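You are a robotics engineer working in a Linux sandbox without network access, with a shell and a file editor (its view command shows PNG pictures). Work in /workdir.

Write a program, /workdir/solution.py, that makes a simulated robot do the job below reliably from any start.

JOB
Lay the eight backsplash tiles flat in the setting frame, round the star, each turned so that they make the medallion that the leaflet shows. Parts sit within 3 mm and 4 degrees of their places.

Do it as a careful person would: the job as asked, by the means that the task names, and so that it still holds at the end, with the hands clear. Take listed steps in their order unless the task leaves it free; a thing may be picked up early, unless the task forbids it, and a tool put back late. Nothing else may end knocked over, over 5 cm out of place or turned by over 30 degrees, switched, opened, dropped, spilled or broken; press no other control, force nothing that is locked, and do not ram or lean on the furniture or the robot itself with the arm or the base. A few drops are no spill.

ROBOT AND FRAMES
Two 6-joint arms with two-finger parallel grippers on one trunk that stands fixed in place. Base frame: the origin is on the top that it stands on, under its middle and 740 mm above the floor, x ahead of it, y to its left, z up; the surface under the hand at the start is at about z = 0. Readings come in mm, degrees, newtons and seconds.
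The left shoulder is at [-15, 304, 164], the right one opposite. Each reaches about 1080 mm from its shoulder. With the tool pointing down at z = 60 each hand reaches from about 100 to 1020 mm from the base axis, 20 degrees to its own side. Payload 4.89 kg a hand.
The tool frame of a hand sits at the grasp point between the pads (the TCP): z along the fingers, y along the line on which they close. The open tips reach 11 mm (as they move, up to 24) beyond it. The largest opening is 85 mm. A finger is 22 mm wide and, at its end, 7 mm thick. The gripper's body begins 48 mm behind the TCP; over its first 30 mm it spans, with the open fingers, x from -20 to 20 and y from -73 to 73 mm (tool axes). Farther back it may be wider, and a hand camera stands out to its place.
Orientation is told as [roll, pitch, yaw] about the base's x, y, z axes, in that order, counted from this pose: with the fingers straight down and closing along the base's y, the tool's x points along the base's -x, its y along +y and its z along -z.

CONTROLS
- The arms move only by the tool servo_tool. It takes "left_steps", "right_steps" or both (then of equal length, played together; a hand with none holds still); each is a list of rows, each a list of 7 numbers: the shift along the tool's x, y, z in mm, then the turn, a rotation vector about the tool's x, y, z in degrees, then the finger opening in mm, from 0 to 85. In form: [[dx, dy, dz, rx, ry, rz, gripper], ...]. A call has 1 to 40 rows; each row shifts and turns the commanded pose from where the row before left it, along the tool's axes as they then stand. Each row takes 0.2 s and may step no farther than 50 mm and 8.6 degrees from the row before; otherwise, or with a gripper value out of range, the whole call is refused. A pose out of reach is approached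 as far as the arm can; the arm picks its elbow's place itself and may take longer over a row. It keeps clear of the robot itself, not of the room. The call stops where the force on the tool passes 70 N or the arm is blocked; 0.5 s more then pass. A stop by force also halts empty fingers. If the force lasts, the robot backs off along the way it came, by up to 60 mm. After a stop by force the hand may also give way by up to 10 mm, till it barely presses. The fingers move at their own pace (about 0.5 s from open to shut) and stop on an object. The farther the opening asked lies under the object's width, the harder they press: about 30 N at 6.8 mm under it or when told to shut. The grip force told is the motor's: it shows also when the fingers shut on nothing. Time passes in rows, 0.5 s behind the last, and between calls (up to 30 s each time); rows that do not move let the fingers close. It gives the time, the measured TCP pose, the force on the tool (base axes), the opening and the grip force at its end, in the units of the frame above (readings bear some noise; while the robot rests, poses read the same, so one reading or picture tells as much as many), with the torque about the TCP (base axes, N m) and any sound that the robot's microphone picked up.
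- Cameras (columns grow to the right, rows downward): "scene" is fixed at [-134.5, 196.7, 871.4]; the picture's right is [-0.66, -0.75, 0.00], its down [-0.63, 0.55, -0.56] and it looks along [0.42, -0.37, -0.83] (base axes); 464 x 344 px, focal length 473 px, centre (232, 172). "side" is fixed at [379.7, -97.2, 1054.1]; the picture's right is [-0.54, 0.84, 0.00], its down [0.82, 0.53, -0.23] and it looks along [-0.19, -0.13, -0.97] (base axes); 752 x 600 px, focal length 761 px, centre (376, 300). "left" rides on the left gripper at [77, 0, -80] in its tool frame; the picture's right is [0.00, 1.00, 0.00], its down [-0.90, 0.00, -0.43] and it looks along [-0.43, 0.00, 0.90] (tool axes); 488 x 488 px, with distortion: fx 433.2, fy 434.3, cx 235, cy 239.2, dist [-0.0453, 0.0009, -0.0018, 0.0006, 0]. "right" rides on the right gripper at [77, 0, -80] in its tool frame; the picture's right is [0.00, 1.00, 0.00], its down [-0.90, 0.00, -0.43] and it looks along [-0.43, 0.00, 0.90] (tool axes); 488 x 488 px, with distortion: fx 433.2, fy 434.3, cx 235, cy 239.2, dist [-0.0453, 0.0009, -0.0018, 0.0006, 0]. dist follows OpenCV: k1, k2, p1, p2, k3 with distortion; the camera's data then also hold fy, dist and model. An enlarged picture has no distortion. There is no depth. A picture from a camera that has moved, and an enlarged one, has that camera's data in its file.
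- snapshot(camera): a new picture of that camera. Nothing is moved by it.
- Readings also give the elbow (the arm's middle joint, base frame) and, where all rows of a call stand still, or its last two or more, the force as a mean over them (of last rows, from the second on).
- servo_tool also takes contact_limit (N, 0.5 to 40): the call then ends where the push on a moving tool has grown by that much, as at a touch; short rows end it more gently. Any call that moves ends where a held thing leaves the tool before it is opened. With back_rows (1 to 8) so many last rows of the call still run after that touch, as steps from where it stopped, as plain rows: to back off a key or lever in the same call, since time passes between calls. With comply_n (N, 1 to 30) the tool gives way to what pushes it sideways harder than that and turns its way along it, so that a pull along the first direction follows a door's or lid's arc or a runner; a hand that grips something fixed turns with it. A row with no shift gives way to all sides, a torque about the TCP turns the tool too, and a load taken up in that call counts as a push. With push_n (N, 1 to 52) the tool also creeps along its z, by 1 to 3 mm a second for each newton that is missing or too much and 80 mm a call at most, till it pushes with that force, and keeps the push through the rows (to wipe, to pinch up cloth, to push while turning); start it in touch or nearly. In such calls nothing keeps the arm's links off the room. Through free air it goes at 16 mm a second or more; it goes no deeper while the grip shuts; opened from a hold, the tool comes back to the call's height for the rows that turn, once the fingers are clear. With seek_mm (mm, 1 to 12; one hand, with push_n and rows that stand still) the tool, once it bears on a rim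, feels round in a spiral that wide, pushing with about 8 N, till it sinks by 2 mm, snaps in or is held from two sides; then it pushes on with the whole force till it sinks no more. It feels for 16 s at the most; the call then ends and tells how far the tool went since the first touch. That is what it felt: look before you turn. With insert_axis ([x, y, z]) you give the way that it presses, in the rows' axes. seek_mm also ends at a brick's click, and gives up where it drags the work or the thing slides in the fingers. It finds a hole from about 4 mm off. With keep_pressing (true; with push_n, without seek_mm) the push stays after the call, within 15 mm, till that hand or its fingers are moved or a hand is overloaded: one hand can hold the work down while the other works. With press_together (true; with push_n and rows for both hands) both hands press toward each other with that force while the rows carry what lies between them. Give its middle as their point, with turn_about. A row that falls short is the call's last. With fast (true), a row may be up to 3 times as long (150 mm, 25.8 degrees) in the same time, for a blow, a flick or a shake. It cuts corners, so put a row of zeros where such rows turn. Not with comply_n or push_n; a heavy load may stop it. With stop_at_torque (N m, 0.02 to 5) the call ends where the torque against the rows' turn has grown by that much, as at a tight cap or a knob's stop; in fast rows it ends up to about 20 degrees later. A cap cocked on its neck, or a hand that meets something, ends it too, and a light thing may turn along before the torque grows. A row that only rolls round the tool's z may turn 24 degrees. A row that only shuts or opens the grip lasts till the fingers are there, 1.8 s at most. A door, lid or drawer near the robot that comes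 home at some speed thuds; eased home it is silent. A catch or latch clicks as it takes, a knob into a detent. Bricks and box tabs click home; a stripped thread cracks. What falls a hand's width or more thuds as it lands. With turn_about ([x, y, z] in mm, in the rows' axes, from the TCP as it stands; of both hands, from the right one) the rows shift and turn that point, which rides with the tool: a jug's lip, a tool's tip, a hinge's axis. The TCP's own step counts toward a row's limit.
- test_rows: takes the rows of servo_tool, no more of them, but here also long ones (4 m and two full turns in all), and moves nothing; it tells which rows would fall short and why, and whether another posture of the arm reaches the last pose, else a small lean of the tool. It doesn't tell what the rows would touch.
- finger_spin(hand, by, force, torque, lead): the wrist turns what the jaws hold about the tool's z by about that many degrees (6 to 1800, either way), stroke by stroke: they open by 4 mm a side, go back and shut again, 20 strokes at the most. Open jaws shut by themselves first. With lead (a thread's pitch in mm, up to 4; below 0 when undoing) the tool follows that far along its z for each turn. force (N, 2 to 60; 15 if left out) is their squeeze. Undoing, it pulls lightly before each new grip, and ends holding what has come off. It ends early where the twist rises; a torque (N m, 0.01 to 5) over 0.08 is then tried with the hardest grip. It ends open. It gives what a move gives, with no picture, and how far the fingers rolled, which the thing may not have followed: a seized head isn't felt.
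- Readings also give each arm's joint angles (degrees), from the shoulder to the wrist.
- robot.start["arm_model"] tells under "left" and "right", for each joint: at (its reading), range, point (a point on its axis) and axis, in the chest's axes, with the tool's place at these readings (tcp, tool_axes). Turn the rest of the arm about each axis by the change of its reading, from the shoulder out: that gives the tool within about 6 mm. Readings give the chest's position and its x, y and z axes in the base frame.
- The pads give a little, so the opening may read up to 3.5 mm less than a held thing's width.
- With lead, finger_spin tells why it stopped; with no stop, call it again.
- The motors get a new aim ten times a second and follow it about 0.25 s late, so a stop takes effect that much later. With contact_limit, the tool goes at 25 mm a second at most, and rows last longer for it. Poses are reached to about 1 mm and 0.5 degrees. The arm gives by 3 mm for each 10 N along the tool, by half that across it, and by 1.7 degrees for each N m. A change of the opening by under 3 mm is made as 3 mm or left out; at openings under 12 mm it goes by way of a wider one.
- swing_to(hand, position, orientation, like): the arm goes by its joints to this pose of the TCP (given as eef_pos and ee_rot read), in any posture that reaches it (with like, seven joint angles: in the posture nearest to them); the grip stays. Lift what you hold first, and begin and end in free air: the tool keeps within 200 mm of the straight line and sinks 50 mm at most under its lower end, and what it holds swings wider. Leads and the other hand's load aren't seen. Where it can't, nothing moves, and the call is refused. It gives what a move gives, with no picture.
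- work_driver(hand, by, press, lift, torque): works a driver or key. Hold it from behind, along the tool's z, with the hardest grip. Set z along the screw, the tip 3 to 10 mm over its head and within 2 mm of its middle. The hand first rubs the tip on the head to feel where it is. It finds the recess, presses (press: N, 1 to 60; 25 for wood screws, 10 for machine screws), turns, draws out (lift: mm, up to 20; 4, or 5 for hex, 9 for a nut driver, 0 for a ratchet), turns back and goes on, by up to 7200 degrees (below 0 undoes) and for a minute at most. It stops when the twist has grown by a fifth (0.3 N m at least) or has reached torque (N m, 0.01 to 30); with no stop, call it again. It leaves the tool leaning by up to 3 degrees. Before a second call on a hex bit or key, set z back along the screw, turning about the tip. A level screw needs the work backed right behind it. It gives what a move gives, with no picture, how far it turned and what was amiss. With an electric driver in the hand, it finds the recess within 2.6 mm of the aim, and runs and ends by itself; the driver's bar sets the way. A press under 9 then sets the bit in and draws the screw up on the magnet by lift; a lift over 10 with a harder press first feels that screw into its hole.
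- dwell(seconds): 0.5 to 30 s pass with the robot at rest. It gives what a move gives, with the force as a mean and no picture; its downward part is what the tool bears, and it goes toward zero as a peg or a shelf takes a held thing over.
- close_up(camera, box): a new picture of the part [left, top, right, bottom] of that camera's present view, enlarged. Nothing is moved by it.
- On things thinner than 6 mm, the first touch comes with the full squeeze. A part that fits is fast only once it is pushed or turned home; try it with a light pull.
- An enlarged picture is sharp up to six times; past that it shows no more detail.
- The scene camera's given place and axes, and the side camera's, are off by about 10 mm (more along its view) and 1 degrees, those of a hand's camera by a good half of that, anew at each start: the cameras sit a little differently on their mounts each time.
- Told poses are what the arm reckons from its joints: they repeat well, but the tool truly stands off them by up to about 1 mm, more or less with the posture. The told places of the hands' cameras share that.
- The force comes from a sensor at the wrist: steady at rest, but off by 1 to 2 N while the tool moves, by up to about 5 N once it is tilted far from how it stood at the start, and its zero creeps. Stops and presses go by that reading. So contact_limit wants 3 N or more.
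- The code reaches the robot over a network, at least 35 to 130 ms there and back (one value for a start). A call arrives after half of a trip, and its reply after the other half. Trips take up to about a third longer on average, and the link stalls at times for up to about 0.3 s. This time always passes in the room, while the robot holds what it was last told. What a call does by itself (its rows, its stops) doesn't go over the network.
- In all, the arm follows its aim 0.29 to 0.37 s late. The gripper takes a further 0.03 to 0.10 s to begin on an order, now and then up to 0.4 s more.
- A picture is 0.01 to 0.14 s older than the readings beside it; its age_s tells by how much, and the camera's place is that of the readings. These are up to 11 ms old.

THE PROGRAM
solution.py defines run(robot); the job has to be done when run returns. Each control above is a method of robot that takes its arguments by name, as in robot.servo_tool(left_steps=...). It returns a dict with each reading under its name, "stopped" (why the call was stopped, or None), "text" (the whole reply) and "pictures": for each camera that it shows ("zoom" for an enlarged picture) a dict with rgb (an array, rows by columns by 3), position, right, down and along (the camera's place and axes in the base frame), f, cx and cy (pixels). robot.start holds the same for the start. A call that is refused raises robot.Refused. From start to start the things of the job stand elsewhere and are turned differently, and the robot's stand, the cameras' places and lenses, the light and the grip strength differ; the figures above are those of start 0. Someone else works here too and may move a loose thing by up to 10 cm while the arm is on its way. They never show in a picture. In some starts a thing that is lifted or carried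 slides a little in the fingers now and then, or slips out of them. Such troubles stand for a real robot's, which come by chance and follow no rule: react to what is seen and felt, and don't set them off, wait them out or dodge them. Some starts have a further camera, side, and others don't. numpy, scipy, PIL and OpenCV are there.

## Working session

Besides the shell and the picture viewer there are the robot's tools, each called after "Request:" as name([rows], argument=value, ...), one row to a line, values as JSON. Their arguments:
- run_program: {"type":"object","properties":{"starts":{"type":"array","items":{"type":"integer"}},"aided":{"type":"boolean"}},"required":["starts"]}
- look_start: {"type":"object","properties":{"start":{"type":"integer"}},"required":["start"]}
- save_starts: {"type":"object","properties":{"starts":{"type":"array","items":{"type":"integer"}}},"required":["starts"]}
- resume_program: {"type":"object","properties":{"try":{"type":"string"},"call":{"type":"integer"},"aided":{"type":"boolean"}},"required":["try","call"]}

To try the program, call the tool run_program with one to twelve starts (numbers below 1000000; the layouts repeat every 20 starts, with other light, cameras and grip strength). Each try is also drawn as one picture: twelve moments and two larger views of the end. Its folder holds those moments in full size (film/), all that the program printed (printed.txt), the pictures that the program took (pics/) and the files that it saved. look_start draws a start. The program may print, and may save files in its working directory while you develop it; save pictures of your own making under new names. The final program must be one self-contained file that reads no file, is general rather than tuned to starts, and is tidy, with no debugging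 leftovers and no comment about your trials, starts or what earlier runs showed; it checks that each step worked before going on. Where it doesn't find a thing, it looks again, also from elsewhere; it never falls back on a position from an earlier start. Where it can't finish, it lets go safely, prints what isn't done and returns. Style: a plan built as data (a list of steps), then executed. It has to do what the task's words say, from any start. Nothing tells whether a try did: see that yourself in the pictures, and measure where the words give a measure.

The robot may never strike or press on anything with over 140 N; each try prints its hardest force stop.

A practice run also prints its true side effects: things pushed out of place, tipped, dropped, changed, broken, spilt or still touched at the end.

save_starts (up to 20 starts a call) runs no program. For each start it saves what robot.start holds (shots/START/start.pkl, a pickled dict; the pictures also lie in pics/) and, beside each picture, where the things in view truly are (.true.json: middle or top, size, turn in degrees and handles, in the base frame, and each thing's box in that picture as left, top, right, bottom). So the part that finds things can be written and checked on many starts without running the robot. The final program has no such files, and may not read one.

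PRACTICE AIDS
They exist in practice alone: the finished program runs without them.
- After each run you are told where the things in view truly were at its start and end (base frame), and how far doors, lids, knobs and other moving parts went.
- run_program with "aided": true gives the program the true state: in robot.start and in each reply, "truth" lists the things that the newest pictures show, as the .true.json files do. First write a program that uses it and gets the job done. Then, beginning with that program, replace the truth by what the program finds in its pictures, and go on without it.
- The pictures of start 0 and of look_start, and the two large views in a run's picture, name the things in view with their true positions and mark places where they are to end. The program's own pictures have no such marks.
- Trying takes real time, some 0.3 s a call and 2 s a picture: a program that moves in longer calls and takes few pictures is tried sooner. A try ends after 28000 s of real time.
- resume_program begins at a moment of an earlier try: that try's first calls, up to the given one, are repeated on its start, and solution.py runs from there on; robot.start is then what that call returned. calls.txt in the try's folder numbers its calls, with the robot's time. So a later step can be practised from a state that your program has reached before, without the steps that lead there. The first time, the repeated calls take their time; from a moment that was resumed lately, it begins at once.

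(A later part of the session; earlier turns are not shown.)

View /workdir/runs/023_start3016/film.png

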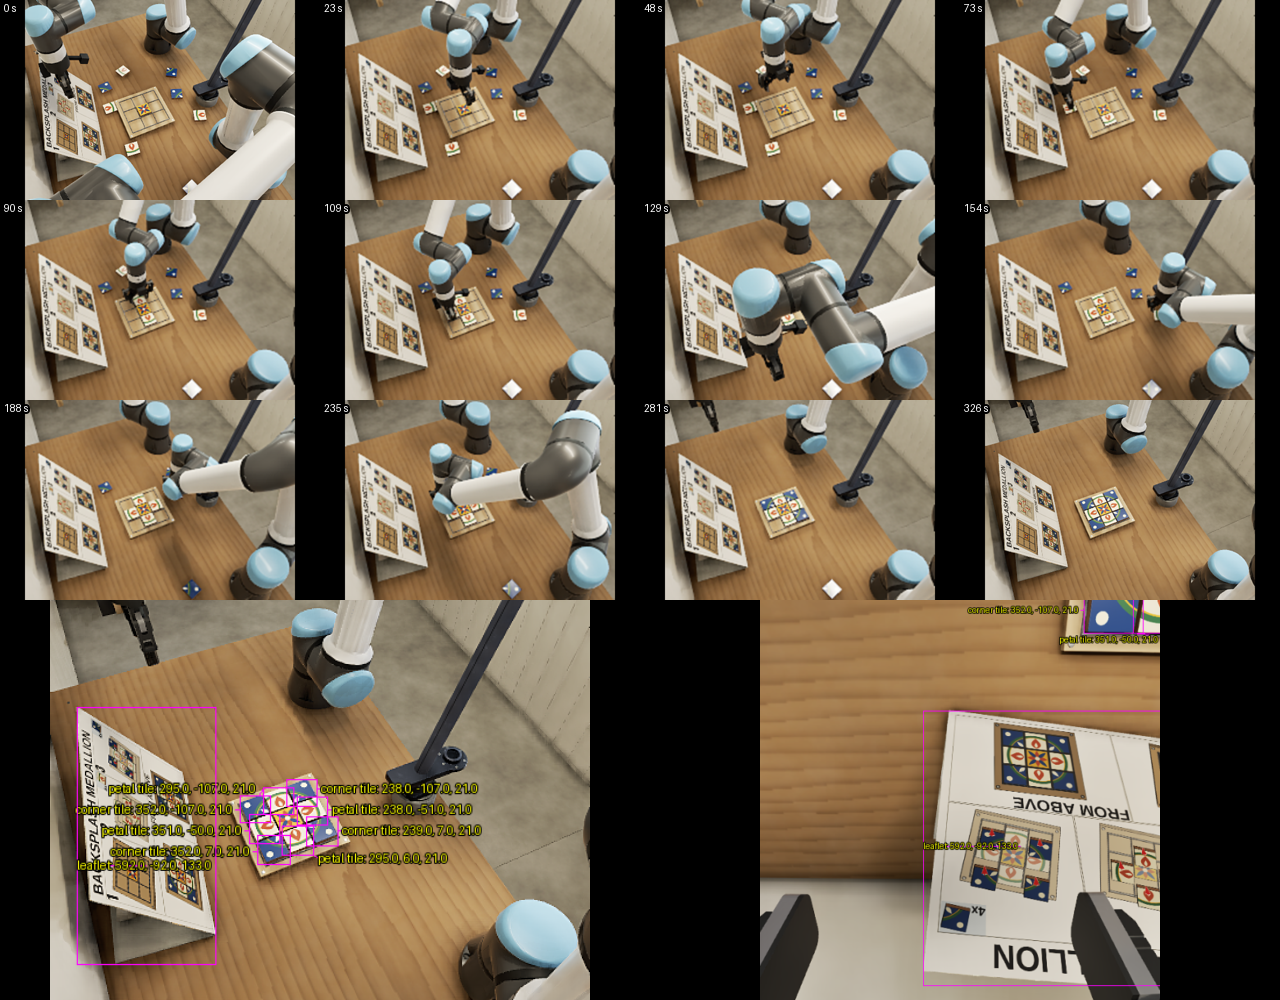

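Request:
run_program(starts=[4000,4001,4002,4003,4004,4005,4006,4007,4008,4009])

```text
start 4000: the program ran to its end; ended at 277 s after 187 calls; force stops 0; side effects: none; picture: runs/024_start4000/film.png
truly, at the start (base frame, mm): petal tile middle [135.0, -69.0, 6.0], turned -65.0 degrees; petal tile middle [395.0, -490.0, 6.0], turned 42.0 degrees; petal tile middle [330.0, 73.0, 6.0], turned -34.0 degrees; petal tile middle [368.0, -308.0, 6.0], turned -76.0 degrees; corner tile middle [177.0, -280.0, 6.0], turned -143.0 degrees; corner tile middle [413.0, -17.0, 6.0], turned 180.0 degrees; corner tile middle [152.0, -183.0, 6.0], turned -60.0 degrees; corner tile middle [270.0, -354.0, 6.0], turned -73.0 degrees; leaflet middle [574.0, -126.0, 133.0], turned -89.0 degrees
truly, at the end (base frame, mm): petal tile middle [238.0, -151.0, 21.0], turned 90.0 degrees; petal tile middle [295.0, -207.0, 21.0], turned -180.0 degrees; petal tile middle [295.0, -94.0, 21.0], turned 0.0 degrees; petal tile middle [351.0, -150.0, 21.0], turned -90.0 degrees; corner tile middle [351.0, -207.0, 21.0], turned 180.0 degrees; corner tile middle [352.0, -94.0, 21.0], turned -90.0 degrees; corner tile middle [239.0, -94.0, 21.0], turned 0.0 degrees; corner tile middle [238.0, -207.0, 21.0], turned 90.0 degrees
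All eight tiles lie in their pockets, and the hands are clear.

start 4001: the program ran to its end; ended at 307 s after 207 calls; force stops 0; side effects: none; picture: runs/024_start4001/film.png
truly, at the start (base frame, mm): petal tile middle [125.0, -112.0, 6.0], turned 120.0 degrees; petal tile middle [101.0, -256.0, 6.0], turned 103.0 degrees; petal tile middle [147.0, 4.0, 6.0], turned -74.0 degrees; petal tile middle [378.0, -341.0, 6.0], turned 167.0 degrees; corner tile middle [267.0, -519.0, 6.0], turned 54.0 degrees; corner tile middle [227.0, 96.0, 6.0], turned 32.0 degrees; corner tile middle [324.0, 68.0, 6.0], turned 103.0 degrees; corner tile middle [357.0, -421.0, 6.0], turned 76.0 degrees; leaflet middle [588.0, -125.0, 133.0], turned -83.0 degrees
truly, at the end (base frame, mm): petal tile middle [238.0, -150.0, 21.0], turned 89.0 degrees; petal tile middle [294.0, -93.0, 21.0], turned 0.0 degrees; petal tile middle [352.0, -150.0, 21.0], turned -90.0 degrees; petal tile middle [294.0, -206.0, 21.0], turned 180.0 degrees; corner tile middle [351.0, -207.0, 21.0], turned -180.0 degrees; corner tile middle [238.0, -93.0, 21.0], turned 0.0 degrees; corner tile middle [353.0, -93.0, 21.0], turned -90.0 degrees; corner tile middle [238.0, -206.0, 21.0], turned 91.0 degrees; leaflet middle [588.0, -125.0, 133.0], turned -83.0 degrees
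All eight tiles lie in their pockets, and the hands are clear.

start 4002: the program ran to its end; ended at 355 s after 234 calls; force stops 0; side effects: none; picture: runs/024_start4002/film.png
truly, at the start (base frame, mm): petal tile middle [163.0, -177.0, 6.0], turned 154.0 degrees; petal tile middle [385.0, -242.0, 6.0], turned 123.0 degrees; petal tile middle [402.0, 217.0, 6.0], turned 130.0 degrees; petal tile middle [202.0, -424.0, 6.0], turned -143.0 degrees; corner tile middle [257.0, -307.0, 6.0], turned -7.0 degrees; corner tile middle [165.0, 104.0, 6.0], turned -41.0 degrees; corner tile middle [374.0, 325.0, 6.0], turned -83.0 degrees; corner tile middle [368.0, -415.0, 6.0], turned 176.0 degrees; leaflet middle [589.0, -104.0, 133.0], turned -93.0 degrees
truly, at the end (base frame, mm): petal tile middle [238.0, -51.0, 21.0], turned 90.0 degrees; petal tile middle [295.0, -106.0, 21.0], turned 180.0 degrees; petal tile middle [294.0, 6.0, 21.0], turned 0.0 degrees; petal tile middle [352.0, -49.0, 21.0], turned -90.0 degrees; corner tile middle [238.0, -108.0, 21.0], turned 90.0 degrees; corner tile middle [239.0, 7.0, 21.0], turned 0.0 degrees; corner tile middle [352.0, 7.0, 21.0], turned -90.0 degrees; corner tile middle [351.0, -107.0, 21.0], turned -180.0 degrees
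Looking again: stopped in row 8 (right hand): the held thing left the tool; the commanded pose is now the measured one.
Looking again: stopped in row 5 (right hand): the held thing left the tool; the commanded pose is now the measured one.
Looking again: stopped in row 7 (left hand): the held thing left the tool; the commanded pose is now the measured one.
All eight tiles lie in their pockets, and the hands are clear.

start 4003: the program ran to its end; ended at 264 s after 186 calls; force stops 0; side effects: none; picture: runs/024_start4003/film.png
truly, at the start (base frame, mm): petal tile middle [277.0, 56.0, 6.0], turned 50.0 degrees; petal tile middle [378.0, -294.0, 6.0], turned -22.0 degrees; petal tile middle [114.0, -84.0, 6.0], turned 108.0 degrees; petal tile middle [109.0, -236.0, 6.0], turned 31.0 degrees; corner tile middle [243.0, -311.0, 6.0], turned 154.0 degrees; corner tile middle [332.0, 223.0, 6.0], turned -151.0 degrees; corner tile middle [132.0, 32.0, 6.0], turned -14.0 degrees; corner tile middle [395.0, -401.0, 6.0], turned -21.0 degrees; leaflet middle [581.0, -158.0, 133.0], turned -85.0 degrees
truly, at the end (base frame, mm): petal tile middle [295.0, -93.0, 21.0], turned 0.0 degrees; petal tile middle [351.0, -150.0, 21.0], turned -90.0 degrees; petal tile middle [239.0, -149.0, 21.0], turned 90.0 degrees; petal tile middle [295.0, -208.0, 21.0], turned -180.0 degrees; corner tile middle [239.0, -207.0, 21.0], turned 90.0 degrees; corner tile middle [352.0, -93.0, 21.0], turned -89.0 degrees; corner tile middle [238.0, -93.0, 21.0], turned 0.0 degrees; corner tile middle [352.0, -206.0, 21.0], turned 180.0 degrees
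All eight tiles lie in their pockets, and the hands are clear.

start 4004: the program ran to its end; ended at 278 s after 186 calls; force stops 0; side effects: none; picture: runs/024_start4004/film.png
truly, at the start (base frame, mm): petal tile middle [259.0, 191.0, 6.0], turned 168.0 degrees; petal tile middle [267.0, -455.0, 6.0], turned 91.0 degrees; petal tile middle [282.0, 92.0, 6.0], turned 81.0 degrees; petal tile middle [518.0, -385.0, 6.0], turned -169.0 degrees; corner tile middle [136.0, -238.0, 6.0], turned -70.0 degrees; corner tile middle [143.0, -4.0, 6.0], turned -139.0 degrees; corner tile middle [319.0, 13.0, 6.0], turned -89.0 degrees; corner tile middle [308.0, -341.0, 6.0], turned -145.0 degrees; leaflet middle [598.0, -55.0, 133.0], turned -90.0 degrees
truly, at the end (base frame, mm): petal tile middle [238.0, -150.0, 21.0], turned 90.0 degrees; petal tile middle [351.0, -150.0, 21.0], turned -90.0 degrees; petal tile middle [294.0, -93.0, 21.0], turned 0.0 degrees; petal tile middle [295.0, -207.0, 21.0], turned -180.0 degrees; corner tile middle [238.0, -207.0, 21.0], turned 90.0 degrees; corner tile middle [238.0, -93.0, 21.0], turned 0.0 degrees; corner tile middle [352.0, -94.0, 21.0], turned -90.0 degrees; corner tile middle [352.0, -207.0, 21.0], turned -180.0 degrees
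All eight tiles lie in their pockets, and the hands are clear.

start 4005: the program ran to its end; ended at 302 s after 201 calls; force stops 0; side effects: none; picture: runs/024_start4005/film.png
truly, at the start (base frame, mm): petal tile middle [240.0, 107.0, 6.0], turned 136.0 degrees; petal tile middle [185.0, -303.0, 6.0], turned -144.0 degrees; petal tile middle [373.0, 196.0, 6.0], turned 170.0 degrees; petal tile middle [305.0, -391.0, 6.0], turned 60.0 degrees; corner tile middle [331.0, -244.0, 6.0], turned -72.0 degrees; corner tile middle [425.0, 108.0, 6.0], turned -97.0 degrees; corner tile middle [132.0, 193.0, 6.0], turned -54.0 degrees; corner tile middle [142.0, -145.0, 6.0], turned 104.0 degrees; leaflet middle [551.0, -167.0, 133.0], turned -102.0 degrees
truly, at the end (base frame, mm): petal tile middle [294.0, 7.0, 21.0], turned 0.0 degrees; petal tile middle [239.0, -50.0, 21.0], turned 90.0 degrees; petal tile middle [351.0, -49.0, 21.0], turned -90.0 degrees; petal tile middle [295.0, -106.0, 21.0], turned -180.0 degrees; corner tile middle [352.0, -108.0, 21.0], turned 179.0 degrees; corner tile middle [352.0, 6.0, 21.0], turned -90.0 degrees; corner tile middle [238.0, 7.0, 21.0], turned 0.0 degrees; corner tile middle [238.0, -107.0, 21.0], turned 90.0 degrees; leaflet middle [551.0, -167.0, 133.0], turned -102.0 degrees
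Looking again: the tile isn't where it was seen.
All eight tiles lie in their pockets, and the hands are clear.

start 4006: the program ran to its end; ended at 323 s after 220 calls; force stops 0; side effects: none; picture: runs/024_start4006/film.png
truly, at the start (base frame, mm): petal tile middle [167.0, 65.0, 6.0], turned 161.0 degrees; petal tile middle [157.0, -168.0, 6.0], turned -101.0 degrees; petal tile middle [416.0, 132.0, 6.0], turned -28.0 degrees; petal tile middle [140.0, -78.0, 6.0], turned -98.0 degrees; corner tile middle [405.0, -184.0, 6.0], turned -71.0 degrees; corner tile middle [304.0, 142.0, 6.0], turned 74.0 degrees; corner tile middle [248.0, 232.0, 6.0], turned -136.0 degrees; corner tile middle [244.0, -298.0, 6.0], turned -93.0 degrees; leaflet middle [591.0, -60.0, 133.0], turned -96.0 degrees
truly, at the end (base frame, mm): petal tile middle [237.0, -50.0, 21.0], turned 89.0 degrees; petal tile middle [351.0, -49.0, 21.0], turned -90.0 degrees; petal tile middle [294.0, 6.0, 21.0], turned 0.0 degrees; petal tile middle [295.0, -107.0, 21.0], turned -180.0 degrees; corner tile middle [351.0, -107.0, 21.0], turned -180.0 degrees; corner tile middle [239.0, 6.0, 21.0], turned 0.0 degrees; corner tile middle [352.0, 6.0, 21.0], turned -90.0 degrees; corner tile middle [238.0, -107.0, 21.0], turned 90.0 degrees
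Looking again: the fingers didn't get down beside the tile.
Looking again: stopped in row 8 (right hand): the held thing left the tool; the commanded pose is now the measured one.
All eight tiles lie in their pockets, and the hands are clear.

start 4007: the simulator could not run this start; take another

start 4008: the program ran to its end; ended at 274 s after 186 calls; force stops 0; side effects: none; picture: runs/024_start4008/film.png
truly, at the start (base frame, mm): petal tile middle [349.0, 214.0, 6.0], turned 124.0 degrees; petal tile middle [376.0, -266.0, 6.0], turned 96.0 degrees; petal tile middle [341.0, 114.0, 6.0], turned 81.0 degrees; petal tile middle [256.0, -251.0, 6.0], turned 168.0 degrees; corner tile middle [73.0, -139.0, 6.0], turned -53.0 degrees; corner tile middle [237.0, 350.0, 6.0], turned 92.0 degrees; corner tile middle [111.0, 12.0, 6.0], turned -67.0 degrees; corner tile middle [201.0, -351.0, 6.0], turned 105.0 degrees; leaflet middle [564.0, -148.0, 133.0], turned -96.0 degrees
truly, at the end (base frame, mm): petal tile middle [239.0, -50.0, 21.0], turned 90.0 degrees; petal tile middle [295.0, -108.0, 21.0], turned 180.0 degrees; petal tile middle [295.0, 6.0, 21.0], turned 0.0 degrees; petal tile middle [352.0, -50.0, 21.0], turned -90.0 degrees; corner tile middle [238.0, 7.0, 21.0], turned 1.0 degrees; corner tile middle [238.0, -107.0, 21.0], turned 90.0 degrees; corner tile middle [352.0, 7.0, 21.0], turned -89.0 degrees; corner tile middle [351.0, -107.0, 21.0], turned -180.0 degrees
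All eight tiles lie in their pockets, and the hands are clear.

start 4009: the program ran to its end; ended at 323 s after 229 calls; force stops 0; side effects: none; picture: runs/024_start4009/film.png
truly, at the start (base frame, mm): petal tile middle [154.0, 107.0, 6.0], turned 2.0 degrees; petal tile middle [262.0, -334.0, 6.0], turned 4.0 degrees; petal tile middle [336.0, 194.0, 6.0], turned -86.0 degrees; petal tile middle [230.0, -442.0, 6.0], turned -150.0 degrees; corner tile middle [123.0, -185.0, 6.0], turned -89.0 degrees; corner tile middle [360.0, 83.0, 6.0], turned 7.0 degrees; corner tile middle [111.0, -63.0, 6.0], turned 105.0 degrees; corner tile middle [412.0, -327.0, 6.0], turned -173.0 degrees; leaflet middle [602.0, -200.0, 133.0], turned -87.0 degrees
truly, at the end (base frame, mm): petal tile middle [295.0, -94.0, 21.0], turned 0.0 degrees; petal tile middle [295.0, -206.0, 21.0], turned -180.0 degrees; petal tile middle [353.0, -151.0, 21.0], turned -90.0 degrees; petal tile middle [237.0, -151.0, 21.0], turned 90.0 degrees; corner tile middle [238.0, -93.0, 21.0], turned 0.0 degrees; corner tile middle [352.0, -93.0, 21.0], turned -90.0 degrees; corner tile middle [239.0, -207.0, 21.0], turned 90.0 degrees; corner tile middle [352.0, -207.0, 21.0], turned -180.0 degrees
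Looking again: stopped in row 5 (left hand): the held thing left the tool; the commanded pose is now the measured one.
Looking again: stopped in row 7 (left hand): the held thing left the tool; the commanded pose is now the measured one.
Looking again: the fingers didn't close on the tile.
All eight tiles lie in their pockets, and the hands are clear.
```

```bash
cd /workdir && md5sum solution.py dev/final_v2.py && wc -l solution.py && ls && cat solution.py
```

```text
7771fa72d091a15951e0a0f7fdb88ede  solution.py
7771fa72d091a15951e0a0f7fdb88ede  dev/final_v2.py
1139 solution.py
dev
dev_bak_1821
pics
runs
shots
solution.py
start0
"""Lays the eight backsplash tiles round the star, as the leaflet shows: petals first, then corners.

Lengths are in mm and angles in degrees, in the base frame. A pose is a 4 x 4 matrix.
"""
import itertools
from dataclasses import dataclass, replace

import cv2
import numpy as np
from scipy.optimize import least_squares
from scipy.spatial.transform import Rotation

TILE, THICK = 52.0, 12.0                 # a tile's side and thickness
PITCH, FRAME_HALF = 56.6, 104.0          # from pocket to pocket; from the star to the frame's edge
FLOOR_Z, RIB_Z, FACE_Z = 15.0, 19.6, 27.0  # a pocket's floor, the ribs' tops, a laid tile's face
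SHEET_WIDTH, SHEET_HEIGHT, SHEET_SLOPE, STAND_DEPTH = 420.0, 297.0, 63.0, 193.0  # the leaflet on its stand


# ---------------------------------------------------------------- poses

def pose(position=(0, 0, 0), rotation=np.eye(3)):
    T = np.eye(4)
    T[:3, :3], T[:3, 3] = rotation, position
    return T


def turn(axes, angles):
    return Rotation.from_euler(axes, angles, degrees=True).as_matrix()


def flat_pose(x, y, z, yaw):
    return pose((x, y, z), turn("z", yaw))


def small_pose(v):
    """The pose of a shift v[:3] and a rotation vector v[3:]."""
    return pose(v[:3], Rotation.from_rotvec(v[3:], degrees=True).as_matrix())


def shifted(T, shift):
    return pose(T[:3, 3] + shift, T[:3, :3])


def apply(T, points):
    return points @ T[:3, :3].T + T[:3, 3]


def inv(T):
    return pose(-T[:3, :3].T @ T[:3, 3], T[:3, :3].T)


def wrap(angle):
    return (angle + 180.0) % 360.0 - 180.0


def yaw_of(T):
    return np.degrees(np.arctan2(T[1, 0] - T[0, 1], T[0, 0] + T[1, 1]))


def tilt_of(T):
    return np.degrees(np.arccos(min(1.0, abs(T[2, 2]))))


def apart(A, B):
    """The level distance between two poses."""
    return float(np.linalg.norm(A[:2, 3] - B[:2, 3]))


def angle_between(A, B):
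    return np.degrees(Rotation.from_matrix(A[:3, :3].T @ B[:3, :3]).magnitude())


# ---------------------------------------------------------------- the tiles' designs

CREAM, BLUE, RED = (212, 208, 190), (40, 66, 120), (178, 72, 42)
GREEN, YELLOW = (56, 104, 62), (210, 174, 50)


def disc(x, y, radius):
    a = np.linspace(0, 2 * np.pi, 360, endpoint=False)
    return np.column_stack([x + radius * np.cos(a), y + radius * np.sin(a)])


def teardrop(direction, base, tip, half_width):
    t = np.linspace(0, 1, 60)
    along, across = base + (tip - base) * t, half_width * np.sin(np.pi * t ** 0.75)
    outline = np.column_stack([np.r_[along, along[::-1]], np.r_[across, -across[::-1]]])
    return outline @ turn("z", direction)[:2, :2].T


def ring(x, y, ground):
    return [(disc(x, y, 68.7), GREEN), (disc(x, y, 62.45), YELLOW), (disc(x, y, 60.65), ground)]


class Design:
    """A tile's face: its picture, and points on its colour edges with their normals and contrasts."""
    HALF, SCALE = 44, 8

    def __init__(self, ground, shapes, symmetry=360):
        self.symmetry = symmetry
        size = 2 * self.HALF * self.SCALE
        face = np.full((size, size, 3), ground, np.uint8)
        for outline, colour in shapes:
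            cv2.fillPoly(face, [np.round(self.pixels(outline) * 16).astype(np.int32)], colour, shift=4)
        self.picture = face.astype(np.float32)
        points, normals = np.concatenate([self.along(outline) for outline, _ in shapes], axis=1)
        contrast = self.colour(points + 0.5 * normals) - self.colour(points - 0.5 * normals)
        keep = (np.abs(points).max(1) < TILE / 2 - 1.5) & contrast.any(1)
        self.points, self.normals = (np.column_stack([v[keep], np.zeros(keep.sum())]) for v in (points, normals))
        self.contrast = contrast[keep] / np.linalg.norm(contrast[keep], axis=1, keepdims=True)

    def pixels(self, points):
        return (points + self.HALF) * self.SCALE - 0.5

    def colour(self, points):
        column, row = np.clip(np.round(self.pixels(points)).astype(int), 0, len(self.picture) - 1).T
        return self.picture[row, column]

    @staticmethod
    def along(outline, spacing=1.2):
        closed = np.vstack([outline, outline[:1]])
        length = np.r_[0, np.cumsum(np.linalg.norm(np.diff(closed, axis=0), axis=1))]
        s = np.linspace(0, length[-1], int(length[-1] / spacing), endpoint=False)
        before, here, after = (np.column_stack([np.interp(s + d, length, c, period=length[-1]) for c in closed.T])
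                               for d in (-0.7, 0, 0.7))
        tangent = after - before
        chord = np.linalg.norm(tangent, axis=1, keepdims=True)
        smooth = chord[:, 0] > 1.36
        return np.array([here[smooth], (tangent[:, ::-1] * [1, -1] / np.maximum(chord, 1e-6))[smooth]])


# Unturned, a petal tile belongs at the star's +y side and a corner tile at its (-x, +y) corner.
DESIGNS = {
    "petal": Design(CREAM, ring(0, -TILE, CREAM) + [(teardrop(90, -24.9, 8.2, 11.8), RED),
                                                    (teardrop(90, -22.6, -5.1, 4.0), CREAM)]),
    "corner": Design(BLUE, ring(TILE, -TILE, BLUE) + [(teardrop(135, -34.7, -14.25, 4.8), CREAM),
                                                      (disc(-12.15, 12.15, 7.15), CREAM)]),
    "star": Design(YELLOW, [(teardrop(a, 4.75, 31.4, 4.67), BLUE) for a in range(45, 360, 90)]
                   + [(teardrop(a, 3.1, 24.45, 5.2), RED) for a in range(0, 360, 90)]
                   + [(disc(0, 0, 5.7), CREAM)], symmetry=90),
}
POCKET_OF = {"petal": (0, PITCH, 0), "corner": (-PITCH, PITCH, 0)}


# ---------------------------------------------------------------- seeing

class View:
    """A picture and its camera; mount corrects the told place of that camera."""

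    def __init__(self, picture, mount=np.eye(4)):
        self.rgb = cv2.GaussianBlur(np.asarray(picture["rgb"], np.float32), (0, 0), 0.6)
        axes = np.column_stack([picture["right"], picture["down"], picture["along"]])
        self.told = pose(picture["position"], Rotation.from_matrix(axes).as_matrix())
        self.camera = self.told @ mount
        self.focal = np.array([picture["f"], picture.get("fy", picture["f"])])
        self.centre = np.array([picture["cx"], picture["cy"]])
        self.dist = picture.get("dist", np.zeros(5))

    def project(self, points, camera=None):
        local = apply(inv(self.camera if camera is None else camera), points)
        x, y = np.moveaxis(np.clip(local[..., :2] / np.maximum(local[..., 2:], 1.0), -1.5, 1.5), -1, 0)
        k1, k2, p1, p2, k3 = self.dist
        r2 = x * x + y * y
        radial = 1 + r2 * (k1 + r2 * (k2 + r2 * k3))
        bent = [x * radial + 2 * p1 * x * y + p2 * (r2 + 2 * x * x),
                y * radial + 2 * p2 * x * y + p1 * (r2 + 2 * y * y)]
        return np.stack(bent, -1) * self.focal + self.centre

    def inside(self, pixels):
        return ((pixels > 1) & (pixels < np.array(self.rgb.shape[1::-1]) - 2)).all(-1)

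    def sample(self, points, blur=0.0):
        """The colours at a grid of points, and which of them lie in the picture."""
        pixels = self.project(points).astype(np.float32)
        rgb = cv2.GaussianBlur(self.rgb, (0, 0), blur) if blur > 0.3 else self.rgb
        return cv2.remap(rgb, pixels, None, cv2.INTER_CUBIC, borderMode=cv2.BORDER_REPLICATE), self.inside(pixels)

    def pixel_size(self, point):
        return np.linalg.norm(point - self.camera[:3, 3]) / self.focal[0]


@dataclass(eq=False)
class Tile:
    kind: str
    pose: np.ndarray        # of the middle of its face
    support: float = 0.0    # the share of its design's edges that the picture bears out
    edges: tuple = None
    exact: bool = False     # measured from close by

    @property
    def sag(self):
        """By how much its lowest corner lies under its middle."""
        return TILE / 2 * np.abs(self.pose[2, :2]).sum()


def find_edges(view, design, T, reach):
    """Where the design's edges show, up to reach beside where pose T puts them."""
    steps = np.linspace(-reach, reach, 25)
    points, normals = apply(T, design.points), design.normals @ T[:3, :3].T
    colours, seen = view.sample(points[:, None] + steps[:, None] * normals[:, None])
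    change = np.gradient(colours, axis=1)
    slope = np.einsum("nsc,nc->ns", change, design.contrast)
    rows, best = np.arange(len(slope)), slope[:, 1:-1].argmax(1) + 1
    a, b, c = (slope[rows, best + d] for d in (-1, 0, 1))
    step = steps[1] - steps[0]
    offset = steps[best] + step * 0.5 * (a - c) / np.minimum(a - 2 * b + c, -1e-6)
    good = (seen.all(1) & (b >= a) & (b >= c) & (b * view.pixel_size(T[:3, 3]) / step > 4.0)
            & (b > 0.75 * np.linalg.norm(change[rows, best], axis=1)))
    found = points + offset[:, None] * normals
    pixels = view.project(found)
    tangent = view.project(found + 0.5 * np.cross(normals, T[:3, 2])) - pixels
    across = tangent[:, ::-1] * [1, -1] / np.maximum(np.linalg.norm(tangent, axis=1, keepdims=True), 1e-9)
    return design.points[good], pixels[good], across[good], design.contrast[good].mean(1)


def edge_errors(view, edges, T, camera=None):
    """In pixels, less the part that comes from light colours spreading over dark ones."""
    points, pixels, across, lighter = edges
    errors = ((view.project(apply(T, points), camera) - pixels) * across).sum(1)
    return errors - lighter * (np.clip(errors, -1, 1) @ lighter) / (lighter @ lighter + 1)


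def fit_tile(view, kind, T, level=True, reach=4.0):
    """Fits a tile's pose to the picture: level at the height of T, or else freely."""
    design, size = DESIGNS[kind], view.pixel_size(T[:3, 3])
    free = [0, 1, 5] if level else list(range(6))

    def moved(x):
        v = np.zeros(6)
        v[free] = x
        return T @ small_pose(v)

    for span in (reach, reach / 2, reach / 4, 0, 0):
        edges = find_edges(view, design, T, max(span, 2.5 * size))
        if len(edges[0]) < 25:
            return Tile(kind, T)
        T = moved(least_squares(lambda x: np.r_[edge_errors(view, edges, moved(x)), 0.02 * x], np.zeros(len(free)),
                                loss="cauchy", f_scale=max(0.4, 0.25 * span / size), max_nfev=15).x)
    support = (np.abs(edge_errors(view, edges, T)) < max(0.7, 0.3 / size)).sum() / len(design.points)
    return Tile(kind, T, support, edges)


def detail(picture):
    """A picture's local pattern at an even strength, so that shade and glare count little."""
    pattern = picture - cv2.GaussianBlur(picture, (0, 0), 2.0)
    return pattern / np.sqrt(cv2.GaussianBlur((pattern ** 2).sum(-1), (0, 0), 3.0) + 60)[..., None]


def make_stencils(design):
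    """The middle of the design at every ten degrees."""
    blurred = cv2.GaussianBlur(design.picture, (0, 0), 0.55 * CELL * design.SCALE)
    axis = np.arange(-20, 21) * CELL
    grid = np.stack(np.meshgrid(axis, axis), -1)
    rim = slice(20 - SPAN, 21 + SPAN)
    stencils = []
    for yaw in range(0, design.symmetry, 10):
        pixels = design.pixels(grid @ turn("z", yaw)[:2, :2]).astype(np.float32)
        cells = detail(cv2.remap(blurred, pixels, None, cv2.INTER_LINEAR, borderMode=cv2.BORDER_REPLICATE))
        cells = cells[rim, rim] * WINDOW[..., None]
        stencils.append((yaw, cells / np.linalg.norm(cells)))
    return stencils


CELL, SPAN = 2.0, 12
WINDOW = (np.hypot(*np.mgrid[-SPAN:SPAN + 1, -SPAN:SPAN + 1]) <= SPAN).astype(np.float32)
STENCILS = {kind: make_stencils(design) for kind, design in DESIGNS.items()}


def box_round(T, half):
    x, y = T[:2, 3]
    return x - half, y - half, x + half, y + half


def match_tiles(view, kinds, z, box, least=0.45):
    """Rough poses of what resembles such tiles at height z in the box (x0, y0, x1, y1), the best first."""
    xs, ys = np.arange(box[0] - 30, box[2] + 31, CELL), np.arange(box[1] - 30, box[3] + 31, CELL)
    grid = np.stack([*np.meshgrid(xs, ys), np.full((len(ys), len(xs)), z)], -1)
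    rows, columns = np.nonzero(view.inside(view.project(grid)))
    if not len(rows) or min(np.ptp(rows), np.ptp(columns)) <= 2 * SPAN:
        return []
    middle = grid[rows, columns].mean(0)
    grid = grid[rows.min():rows.max() + 1, columns.min():columns.max() + 1]
    colours, seen = view.sample(grid, blur=0.45 * CELL / view.pixel_size(middle))
    picture = detail(colours) * seen[..., None]
    options = [(kind, yaw, stencil) for kind in kinds for yaw, stencil in STENCILS[kind]]
    scores = np.array([cv2.matchTemplate(picture, stencil, cv2.TM_CCORR) for _, _, stencil in options])
    best = scores.max(0) / np.sqrt(cv2.matchTemplate((picture ** 2).sum(-1), WINDOW, cv2.TM_CCORR) + 10)
    matches = []
    while best.max() > least and len(matches) < 20:
        row, column = np.unravel_index(best.argmax(), best.shape)
        kind, yaw, _ = options[scores[:, row, column].argmax()]
        matches.append(Tile(kind, flat_pose(*grid[row + SPAN, column + SPAN], yaw), best[row, column]))
        cv2.circle(best, (int(column), int(row)), 8, 0, -1)
    return matches


def fit_mount(views, stars):
    """The hand camera's mount and the star's pose that agree best with several views, and the misfit in pixels."""
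    def unpack(x):
        return small_pose(x[:6]), flat_pose(x[6], x[7], FACE_Z, x[8])

    def errors(x):
        mount, star = unpack(x)
        return np.concatenate([edge_errors(v, s.edges, star, v.told @ mount) for v, s in zip(views, stars)])

    first = np.r_[np.zeros(6), stars[0].pose[:2, 3], yaw_of(stars[0].pose)]
    x = least_squares(lambda x: np.r_[errors(x), x[:6] * [.3, .3, .3, 3, 3, 3]], first, loss="soft_l1").x
    return *unpack(x), float(np.median(np.abs(errors(x))))


def find_tiles(view, z, box, kinds=tuple(POCKET_OF)):
    """The tiles that show in the box with their faces at about height z."""
    tiles = []
    for match in match_tiles(view, kinds, z, box):
        if all(apart(match.pose, tile.pose) > 25 for tile in tiles):
            tile = fit_tile(view, match.kind, match.pose)
            if 0.3 < tile.support < 0.75:
                askew = fit_tile(view, tile.kind, tile.pose, level=False)
                if askew.support > tile.support + 0.15 and askew.pose[2, 3] - askew.sag > THICK - 4:
                    tile = askew
            if tile.support > 0.6 and abs(tile.pose[2, 3] - z) < 30 and tilt_of(tile.pose) < 35:
                tiles.append(tile)
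    return tiles


def find_leaflet(views):
    """The leaflet's pose, from where its white foot meets the table; None if it doesn't show."""
    xs, ys = np.arange(300, 700, 3.0), np.arange(-720, 520, 3.0)
    grid = np.stack([*np.meshgrid(xs, ys), np.zeros((len(ys), len(xs)))], -1)
    votes = np.zeros(grid.shape[:2], np.float32)
    for view in views:
        colours, seen = view.sample(grid, blur=1.0)
        wood = np.percentile(view.rgb[..., 2] / (view.rgb[..., 0] + 1), 25)
        paleness = np.clip((colours[..., 2] / (colours[..., 0] + 1) / wood - 1.42) * 5, -1, 1)
        votes += paleness * seen * (colours.max(-1) > 0.45 * np.median(view.rgb.max(-1)))
< truncated lines 347-872 >
...grip))
                    if cost < np.inf:
                        yield Move(hand, tile, grip, opening, cost)
                    break

    def free_pockets(self, kind, but):
        """The open pockets that no stray tile lies on or close to."""
        return [pocket for pocket in self.open_pockets(kind)
                if self.heights(apply(self.pocket_pose(pocket), OUTLINE * 0.95), but).max() <= RIB_Z
                and self.heights(apply(self.pocket_pose(pocket), OUTLINE * 1.4), but).max() < FACE_Z + 2]

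    def layings(self, tile, but):
        """The ways to take a tile straight to a pocket."""
        pockets = self.free_pockets(tile.kind, but)
        for hand in SIDE:
            for move, pocket in itertools.product(self.grips(hand, tile), pockets):
                goal = self.pocket_pose(pocket, hand)
                room = self.room_at(hand, goal @ move.grip)
                if room >= 0:
                    start, end = (unwound(hand, stance_of(T @ move.grip)) for T in (tile.pose, goal))
                    cost = move.cost + max(0, 12 - room) + apart(tile.pose, goal) / 10 + abs(end[5] - start[5]) / 15
                    yield Move(hand, tile, move.grip, move.opening, cost, goal, pocket)

    def is_handy(self, tile, T):
        """Whether the tile, put at T, could be taken with ease."""
        return any(self.room_at(hand, T @ move.grip) > 12
                   for hand in SIDE for move in self.grips(hand, Tile(tile.kind, T), slides=(0,)))

    def shifts(self, tile):
        """The ways to take a tile to a free spot on the table."""
        spots = [flat_pose(x, y, THICK, yaw_of(tile.pose)) for x in range(150, 440, 25) for y in range(-520, 280, 25)]
        spots = [T for T in spots if self.off_frame(T[:3, 3]) > 50 and apart(T, tile.pose) > 55
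                 and all(apart(T, t.pose) > 88 for t in self.loose if t is not tile)]
        spots.sort(key=lambda T: apart(T, tile.pose))
        for move in cheapest((m for hand in SIDE for m in self.grips(hand, tile, LEANS, SLIDES)), 16):
            goals = (T @ flat_pose(0, 0, 0, yaw) for T in spots for yaw in (0, 45, -45))
            goals = (T for T in goals if self.room_at(move.hand, T @ move.grip) >= 5 and self.is_handy(tile, T))
            move.goal = next(goals, None)
            if move.goal is not None:
                yield move

    def drags(self, tile, goal, pocket=None):
        """The ways to slide a tile to a goal with the fingertips on its face."""
        repeats = sum(move.drags and apart(move.tile.pose, tile.pose) < 10 for move in self.tried)
        for hand, lean, yaw in itertools.product(SIDE, (0,) if pocket else LEANS, range(0, 360, 45)):
            grip = grip_pose(yaw, lean, 0, 0, PRESSING)
            cost = abs(lean) + apart(tile.pose, goal) + 12 * repeats + self.effort(hand, tile.pose @ grip)
            if cost < np.inf and self.room_at(hand, goal @ grip) >= 0:
                yield Move(hand, tile, grip, PRESSING, cost, goal, pocket)

    def nudges(self, tile):
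        """The ways to slide a tile home that has only just missed its pocket."""
        for pocket in self.free_pockets(tile.kind, tile):
            goal = self.pocket_pose(pocket)
            if apart(tile.pose, goal) < 12 and abs(yaw_of(inv(goal) @ tile.pose)) < 15:
                yield from cheapest(self.drags(tile, goal, pocket), 3)

    def pulls(self, tile):
        """The ways to slide a tile out of a tight place: up its slope if it lies aslant, else over the bare table."""
        slope = tile.pose[:2, 2]
        if tile.pose[2, 3] > THICK + 2:
            uphill = -slope if tilt_of(tile.pose) > 3 else (tile.pose - self.star())[:2, 3]
            goals = [shifted(tile.pose, np.r_[14 * uphill / np.linalg.norm(uphill), 0])]
        else:
            shifts = [turn("z", angle) @ [length, 0, 0] for length in (40, 70, 100) for angle in range(0, 360, 30)]
            goals = [shifted(tile.pose, shift) for shift in shifts
                     if all(self.heights(apply(shifted(tile.pose, part * shift), OUTLINE), tile).max() == 0
                            for part in (0.25, 0.5, 0.75, 1))]
            goals = itertools.islice((T for T in goals if self.is_handy(tile, T)), 2)
        return cheapest((move for goal in goals for move in self.drags(tile, goal)), 12)

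    def moves(self, kind):
        """The ways to get on with a kind of tile, the best first."""
        strays = [tile for tile in self.loose if self.off_frame(tile.pose[:3, 3]) < 15]
        wanted = [tile for tile in self.loose if tile.kind == kind and tile not in strays]
        for group in (strays, wanted):
            yield from cheapest((move for tile in group if tile.kind == kind
                                 for move in [*self.nudges(tile), *cheapest(self.layings(tile, tile), 8)]), 32)
            for tile in group:
                yield from self.shifts(tile)
                yield from self.pulls(tile)
        for tile in self.loose:
            if tile.kind != kind and any(apart(tile.pose, t.pose) < 80 for t in wanted):
                yield from self.shifts(tile)

    def carry_path(self, start, move):
        """A low path to above the move's goal that keeps beside the frame and the other tiles where it can."""
        def cost(path):
            others = [t.pose[:2, 3] for t in self.loose if t is not move.tile]
            over_tiles = sum((np.linalg.norm(path[:, :2] - place, axis=1) < 55).sum() for place in others)
            return len(path) + 4 * (self.off_frame(path[:, :3]) < 25).sum() + 1.5 * over_tiles

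        round_frame = [apply(self.star(), np.array([x, y, 0]) * (FRAME_HALF + 35))[:2]
                       for x, y in itertools.product((-1, -0.4, 0.4, 1), repeat=2) if max(abs(x), abs(y)) == 1]
        above = stance_of(shifted(move.goal, (0, 0, self.carry_z(move.tile) - move.goal[2, 3])) @ move.grip)
        load = [np.r_[corner, 8] for corner in apply(inv(move.grip), UNDERSIDE)]
        paths = (self.arms.route(start, above, vias, 25, cost, load) for vias in ([start[:2]] + round_frame, HUBS))
        return next((path for path in paths if path is not None), None)

    def lift_height(self, tile):
        return max(self.carry_z(tile) + tile.sag - tile.pose[2, 3], 8.0)

    def approach(self, kind):
        """Brings a hand over the tile of the best move that the robot can make from end to end."""
        for move in self.moves(kind):
            self.use(move.hand)
            if move.pocket:
                move.goal = self.pocket_pose(move.pocket)
            lifted = stance_of(shifted(move.grasp, (0, 0, 0 if move.drags else self.lift_height(move.tile))))
            way = self.arms.way_to(stance_of(shifted(move.grasp, (0, 0, LOOK_RISE))))
            onward = [lifted] if move.drags or way is None else self.carry_path(lifted, move)
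            if way is not None and onward is not None and self.arms.passes(
                    way, [stance_of(move.grasp)], [lifted], onward, [stance_of(move.goal @ move.grip)]):
                self.arms.opening[move.hand] = 64.0 if move.drags else move.opening
                self.arms.follow(way)
                return move
        raise Trouble(f"no way to take a {kind} tile")

    # ------------------------------------------------------------ handling

    def confirm(self, move):
        """Measures the move's tile from close by, and tells whether the move still fits it."""
        expected, view = move.tile, self.view()
        self.forget(expected)
        tile = self.measure(view, expected)
        if tile is None:
            self.tried.append(move)
            raise Trouble("the tile isn't where it was seen")
        self.note(tile)
        self.scan(view)
        move.tile = tile
        plain = not move.drags and tile.pose[2, 3] < THICK + 2
        return (tile in self.loose and (plain or expected.exact) and apart(tile.pose, expected.pose) < 8
                and angle_between(tile.pose, expected.pose) < 6
                and (move.drags or self.finger_room(tile, move.grip, move.opening, 0.5)))

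    def holding(self):
        return self.arms.opening[self.arms.hand] == SQUEEZE and self.arms.width > SQUEEZE + 3

    def take(self, move):
        self.arms.follow(self.arms.line_to(shifted(move.grasp, (0, 0, 22)), 15))
        if self.arms.feel_to(move.grasp, 4) or np.linalg.norm(self.arms.stance[:3] - move.grasp[:3, 3]) > 2.5:
            raise Trouble("the fingers didn't get down beside the tile")
        self.arms.set_fingers(SQUEEZE)
        if abs(self.arms.width - TILE) > 4.5:
            raise Trouble("the fingers didn't close on the tile")
        self.arms.rise(self.lift_height(move.tile), 10)

    def regard_held(self, move):
        """Measures how the tile really sits in the fingers, and gives its pose."""
        view, expected = self.view(), self.arms.tool @ inv(move.grip)
        if not self.holding():
            raise Trouble("the tile slipped out")
        tile = self.measure(view, Tile(move.tile.kind, expected))
        if tile is not None:
            change = inv(expected) @ tile.pose
            if tilt_of(change) < 2.5:
                change = flat_pose(*change[:3, 3], yaw_of(change))
            move.grip = inv(change) @ move.grip
        return self.arms.tool @ inv(move.grip)

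    def carry(self, move):
        self.regard_held(move)
        path = self.carry_path(self.arms.stance, move)
        if path is None:
            raise Trouble("no clear way for the tile")
        self.arms.follow(path)

    def put(self, move):
        """Lowers the tile until it or a finger rests, anew if it then doesn't lie true, and lets go."""
        hover = shifted(move.goal, (0, 0, FACE_Z + 17 - move.goal[2, 3]))
        for attempt in range(3):
            if attempt:
                self.arms.rise(10, 5)
            self.regard_held(move)
            self.arms.follow(self.arms.line_to(hover @ move.grip, 10))
            self.arms.feel_to(shifted(move.goal, (0, 0, -2)) @ move.grip, 2)
            offset = inv(move.goal) @ self.regard_held(move)
            if np.abs(offset[:2, 3]).max() < (1.6 if move.pocket else 6) and offset[2, 3] < 12 and tilt_of(offset) < 4:
                break
        self.arms.set_fingers(62.0)
        self.arms.rise(40, 10)

    def drag(self, move):
        """Slides a tile with the fingertips on its face. They slip on the glaze, so at a pocket they go on past it."""
        self.arms.set_fingers(PRESSING)
        self.arms.follow(self.arms.line_to(shifted(move.grasp, (0, 0, 10)), 15))
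        if not self.arms.feel_to(shifted(move.grasp, (0, 0, -5)), 2):
            raise Trouble("the fingers didn't meet the tile")
        before, after = (flat_pose(*apply(T, UNDERSIDE).mean(0)[:2], 0, yaw_of(T)) for T in (move.tile.pose, move.goal))
        end, way = after @ inv(before) @ self.arms.tool, (after - before)[:3, 3]
        beyond = [turn("z", angle) @ way * length / max(np.linalg.norm(way), 0.1)
                  for angle, length in ((0, 5), (35, 7), (-35, 7), (0, 9))] if move.pocket else []
        stances = [unwound(move.hand, stance_of(shifted(end, shift))) for shift in [np.zeros(3), *beyond]]
        self.arms.play(path_through([self.arms.stance, *stances], 2, 2), push_n=5)
        self.arms.rise(12, 6)
        self.arms.opening[move.hand] = 64.0
        self.arms.rise(30)

    def check(self, move):
        """Looks at a tile that was let go, and notes it as laid or as loose."""
        tile = self.measure(self.view(), Tile(move.tile.kind, move.goal))
        if tile is None:
            raise Trouble("the tile isn't where it was put")
        self.note(tile)

    def make(self, move):
        self.tried.append(replace(move))
        self.forget(move.tile)
        for action in (self.drag, self.check) if move.drags else (self.take, self.carry, self.put, self.check):
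            action(move)

    def let_go(self):
        """Sets down whatever the hand still holds, right where it is, and lifts the hand clear."""
        if self.holding():
            self.arms.feel_to(shifted(self.arms.tool, (0, 0, THICK + 6 - self.arms.stance[2])))
        if self.arms.opening[self.arms.hand] == SQUEEZE:
            self.arms.set_fingers(60.0)
        self.arms.play(self.arms.line_to(shifted(self.arms.tool, (0, 0, max(0.0, 90 - self.arms.stance[2]))), 15))
        self.arms.opening[self.arms.hand] = 85.0

    # ------------------------------------------------------------ the steps

    def lay(self, kind, count):
        """Works until that many tiles of the kind lie in their pockets."""
        lost = None
        for _ in range(20):
            if 4 - len(self.open_pockets(kind)) >= count:
                return
            move = None
            try:
                if lost:
                    self.search(*lost)
                if not any(tile.kind == kind for tile in self.loose):
                    self.search(kind)
                lost, move = None, self.approach(kind)
                if self.confirm(move):
                    self.make(move)
            except Trouble as trouble:
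                print(f"Looking again: {trouble}.")
                self.let_go()
                lost = move and (move.tile.kind, self.arms.tool)
                if not move:
                    self.loose = [tile for tile in self.loose if tile.kind != kind]
        if 4 - len(self.open_pockets(kind)) < count:
            raise Trouble(f"a {kind} tile couldn't be laid")

    def inspect(self):
        """Looks over the whole medallion, and lays again any tile that no longer lies in its pocket."""
        for _ in range(3):
            doubtful = set(self.laid)
            self.arms.opening[self.arms.hand] = 85.0
            for view in self.views_of(self.star()[:3, 3], 280, 6):
                tiles = [fit_tile(view, pocket[0], self.pocket_pose(pocket)) for pocket in doubtful]
                doubtful -= {self.seat_of(tile) for tile in tiles if tile.support > 0.6}
                if not doubtful:
                    return
            self.laid -= doubtful
            for kind in POCKET_OF:
                self.lay(kind, 4)

    def withdraw(self):
        self.arms.opening[self.arms.hand] = 85.0
        self.arms.go(SWING[self.arms.hand][0])


def run(robot):
    job = Job(robot)
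    plan = [("find the leaflet, the frame and the tiles", job.survey, ())]
    plan += [(f"lay {kind} tile {n}", job.lay, (kind, n)) for kind in ("petal", "corner") for n in range(1, 5)]
    plan += [("inspect the medallion", job.inspect, ()), ("take the hand away", job.withdraw, ())]
    for number, (_, step, arguments) in enumerate(plan):
        try:
            step(*arguments)
        except (Trouble, robot.Refused) as trouble:
            job.let_go()
            print(f"Stopped: {trouble}. Not done: {', '.join(name for name, _, _ in plan[number:])}.")
            return
    print("All eight tiles lie in their pockets, and the hands are clear.")
```

Request:
run_program(starts=[5007])

```text
start 5007: the program ran to its end; ended at 320 s after 215 calls; force stops 0; side effects: none; picture: runs/025_start5007/film.png
truly, at the start (base frame, mm): petal tile middle [244.0, 147.0, 6.0], turned 143.0 degrees; petal tile middle [27.0, -255.0, 6.0], turned 160.0 degrees; petal tile middle [359.0, 220.0, 6.0], turned -132.0 degrees; petal tile middle [273.0, -396.0, 6.0], turned 4.0 degrees; corner tile middle [176.0, -301.0, 6.0], turned -47.0 degrees; corner tile middle [65.0, 87.0, 6.0], turned 116.0 degrees; corner tile middle [103.0, 233.0, 6.0], turned 137.0 degrees; corner tile middle [328.0, -275.0, 6.0], turned -163.0 degrees; leaflet middle [528.0, -183.0, 133.0], turned -88.0 degrees
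truly, at the end (base frame, mm): petal tile middle [245.0, -43.0, 21.0], turned 0.0 degrees; petal tile middle [189.0, -100.0, 21.0], turned 89.0 degrees; petal tile middle [301.0, -100.0, 21.0], turned -90.0 degrees; petal tile middle [245.0, -157.0, 21.0], turned -180.0 degrees; corner tile middle [188.0, -156.0, 21.0], turned 90.0 degrees; corner tile middle [302.0, -43.0, 21.0], turned -90.0 degrees; corner tile middle [188.0, -42.0, 21.0], turned 0.0 degrees; corner tile middle [301.0, -157.0, 21.0], turned 180.0 degrees; leaflet middle [528.0, -183.0, 133.0], turned -88.0 degrees
Looking again: stopped in row 24 (left hand): the held thing left the tool; the commanded pose is now the measured one.
Looking again: the tile isn't where it was seen.
All eight tiles lie in their pockets, and the hands are clear.
```

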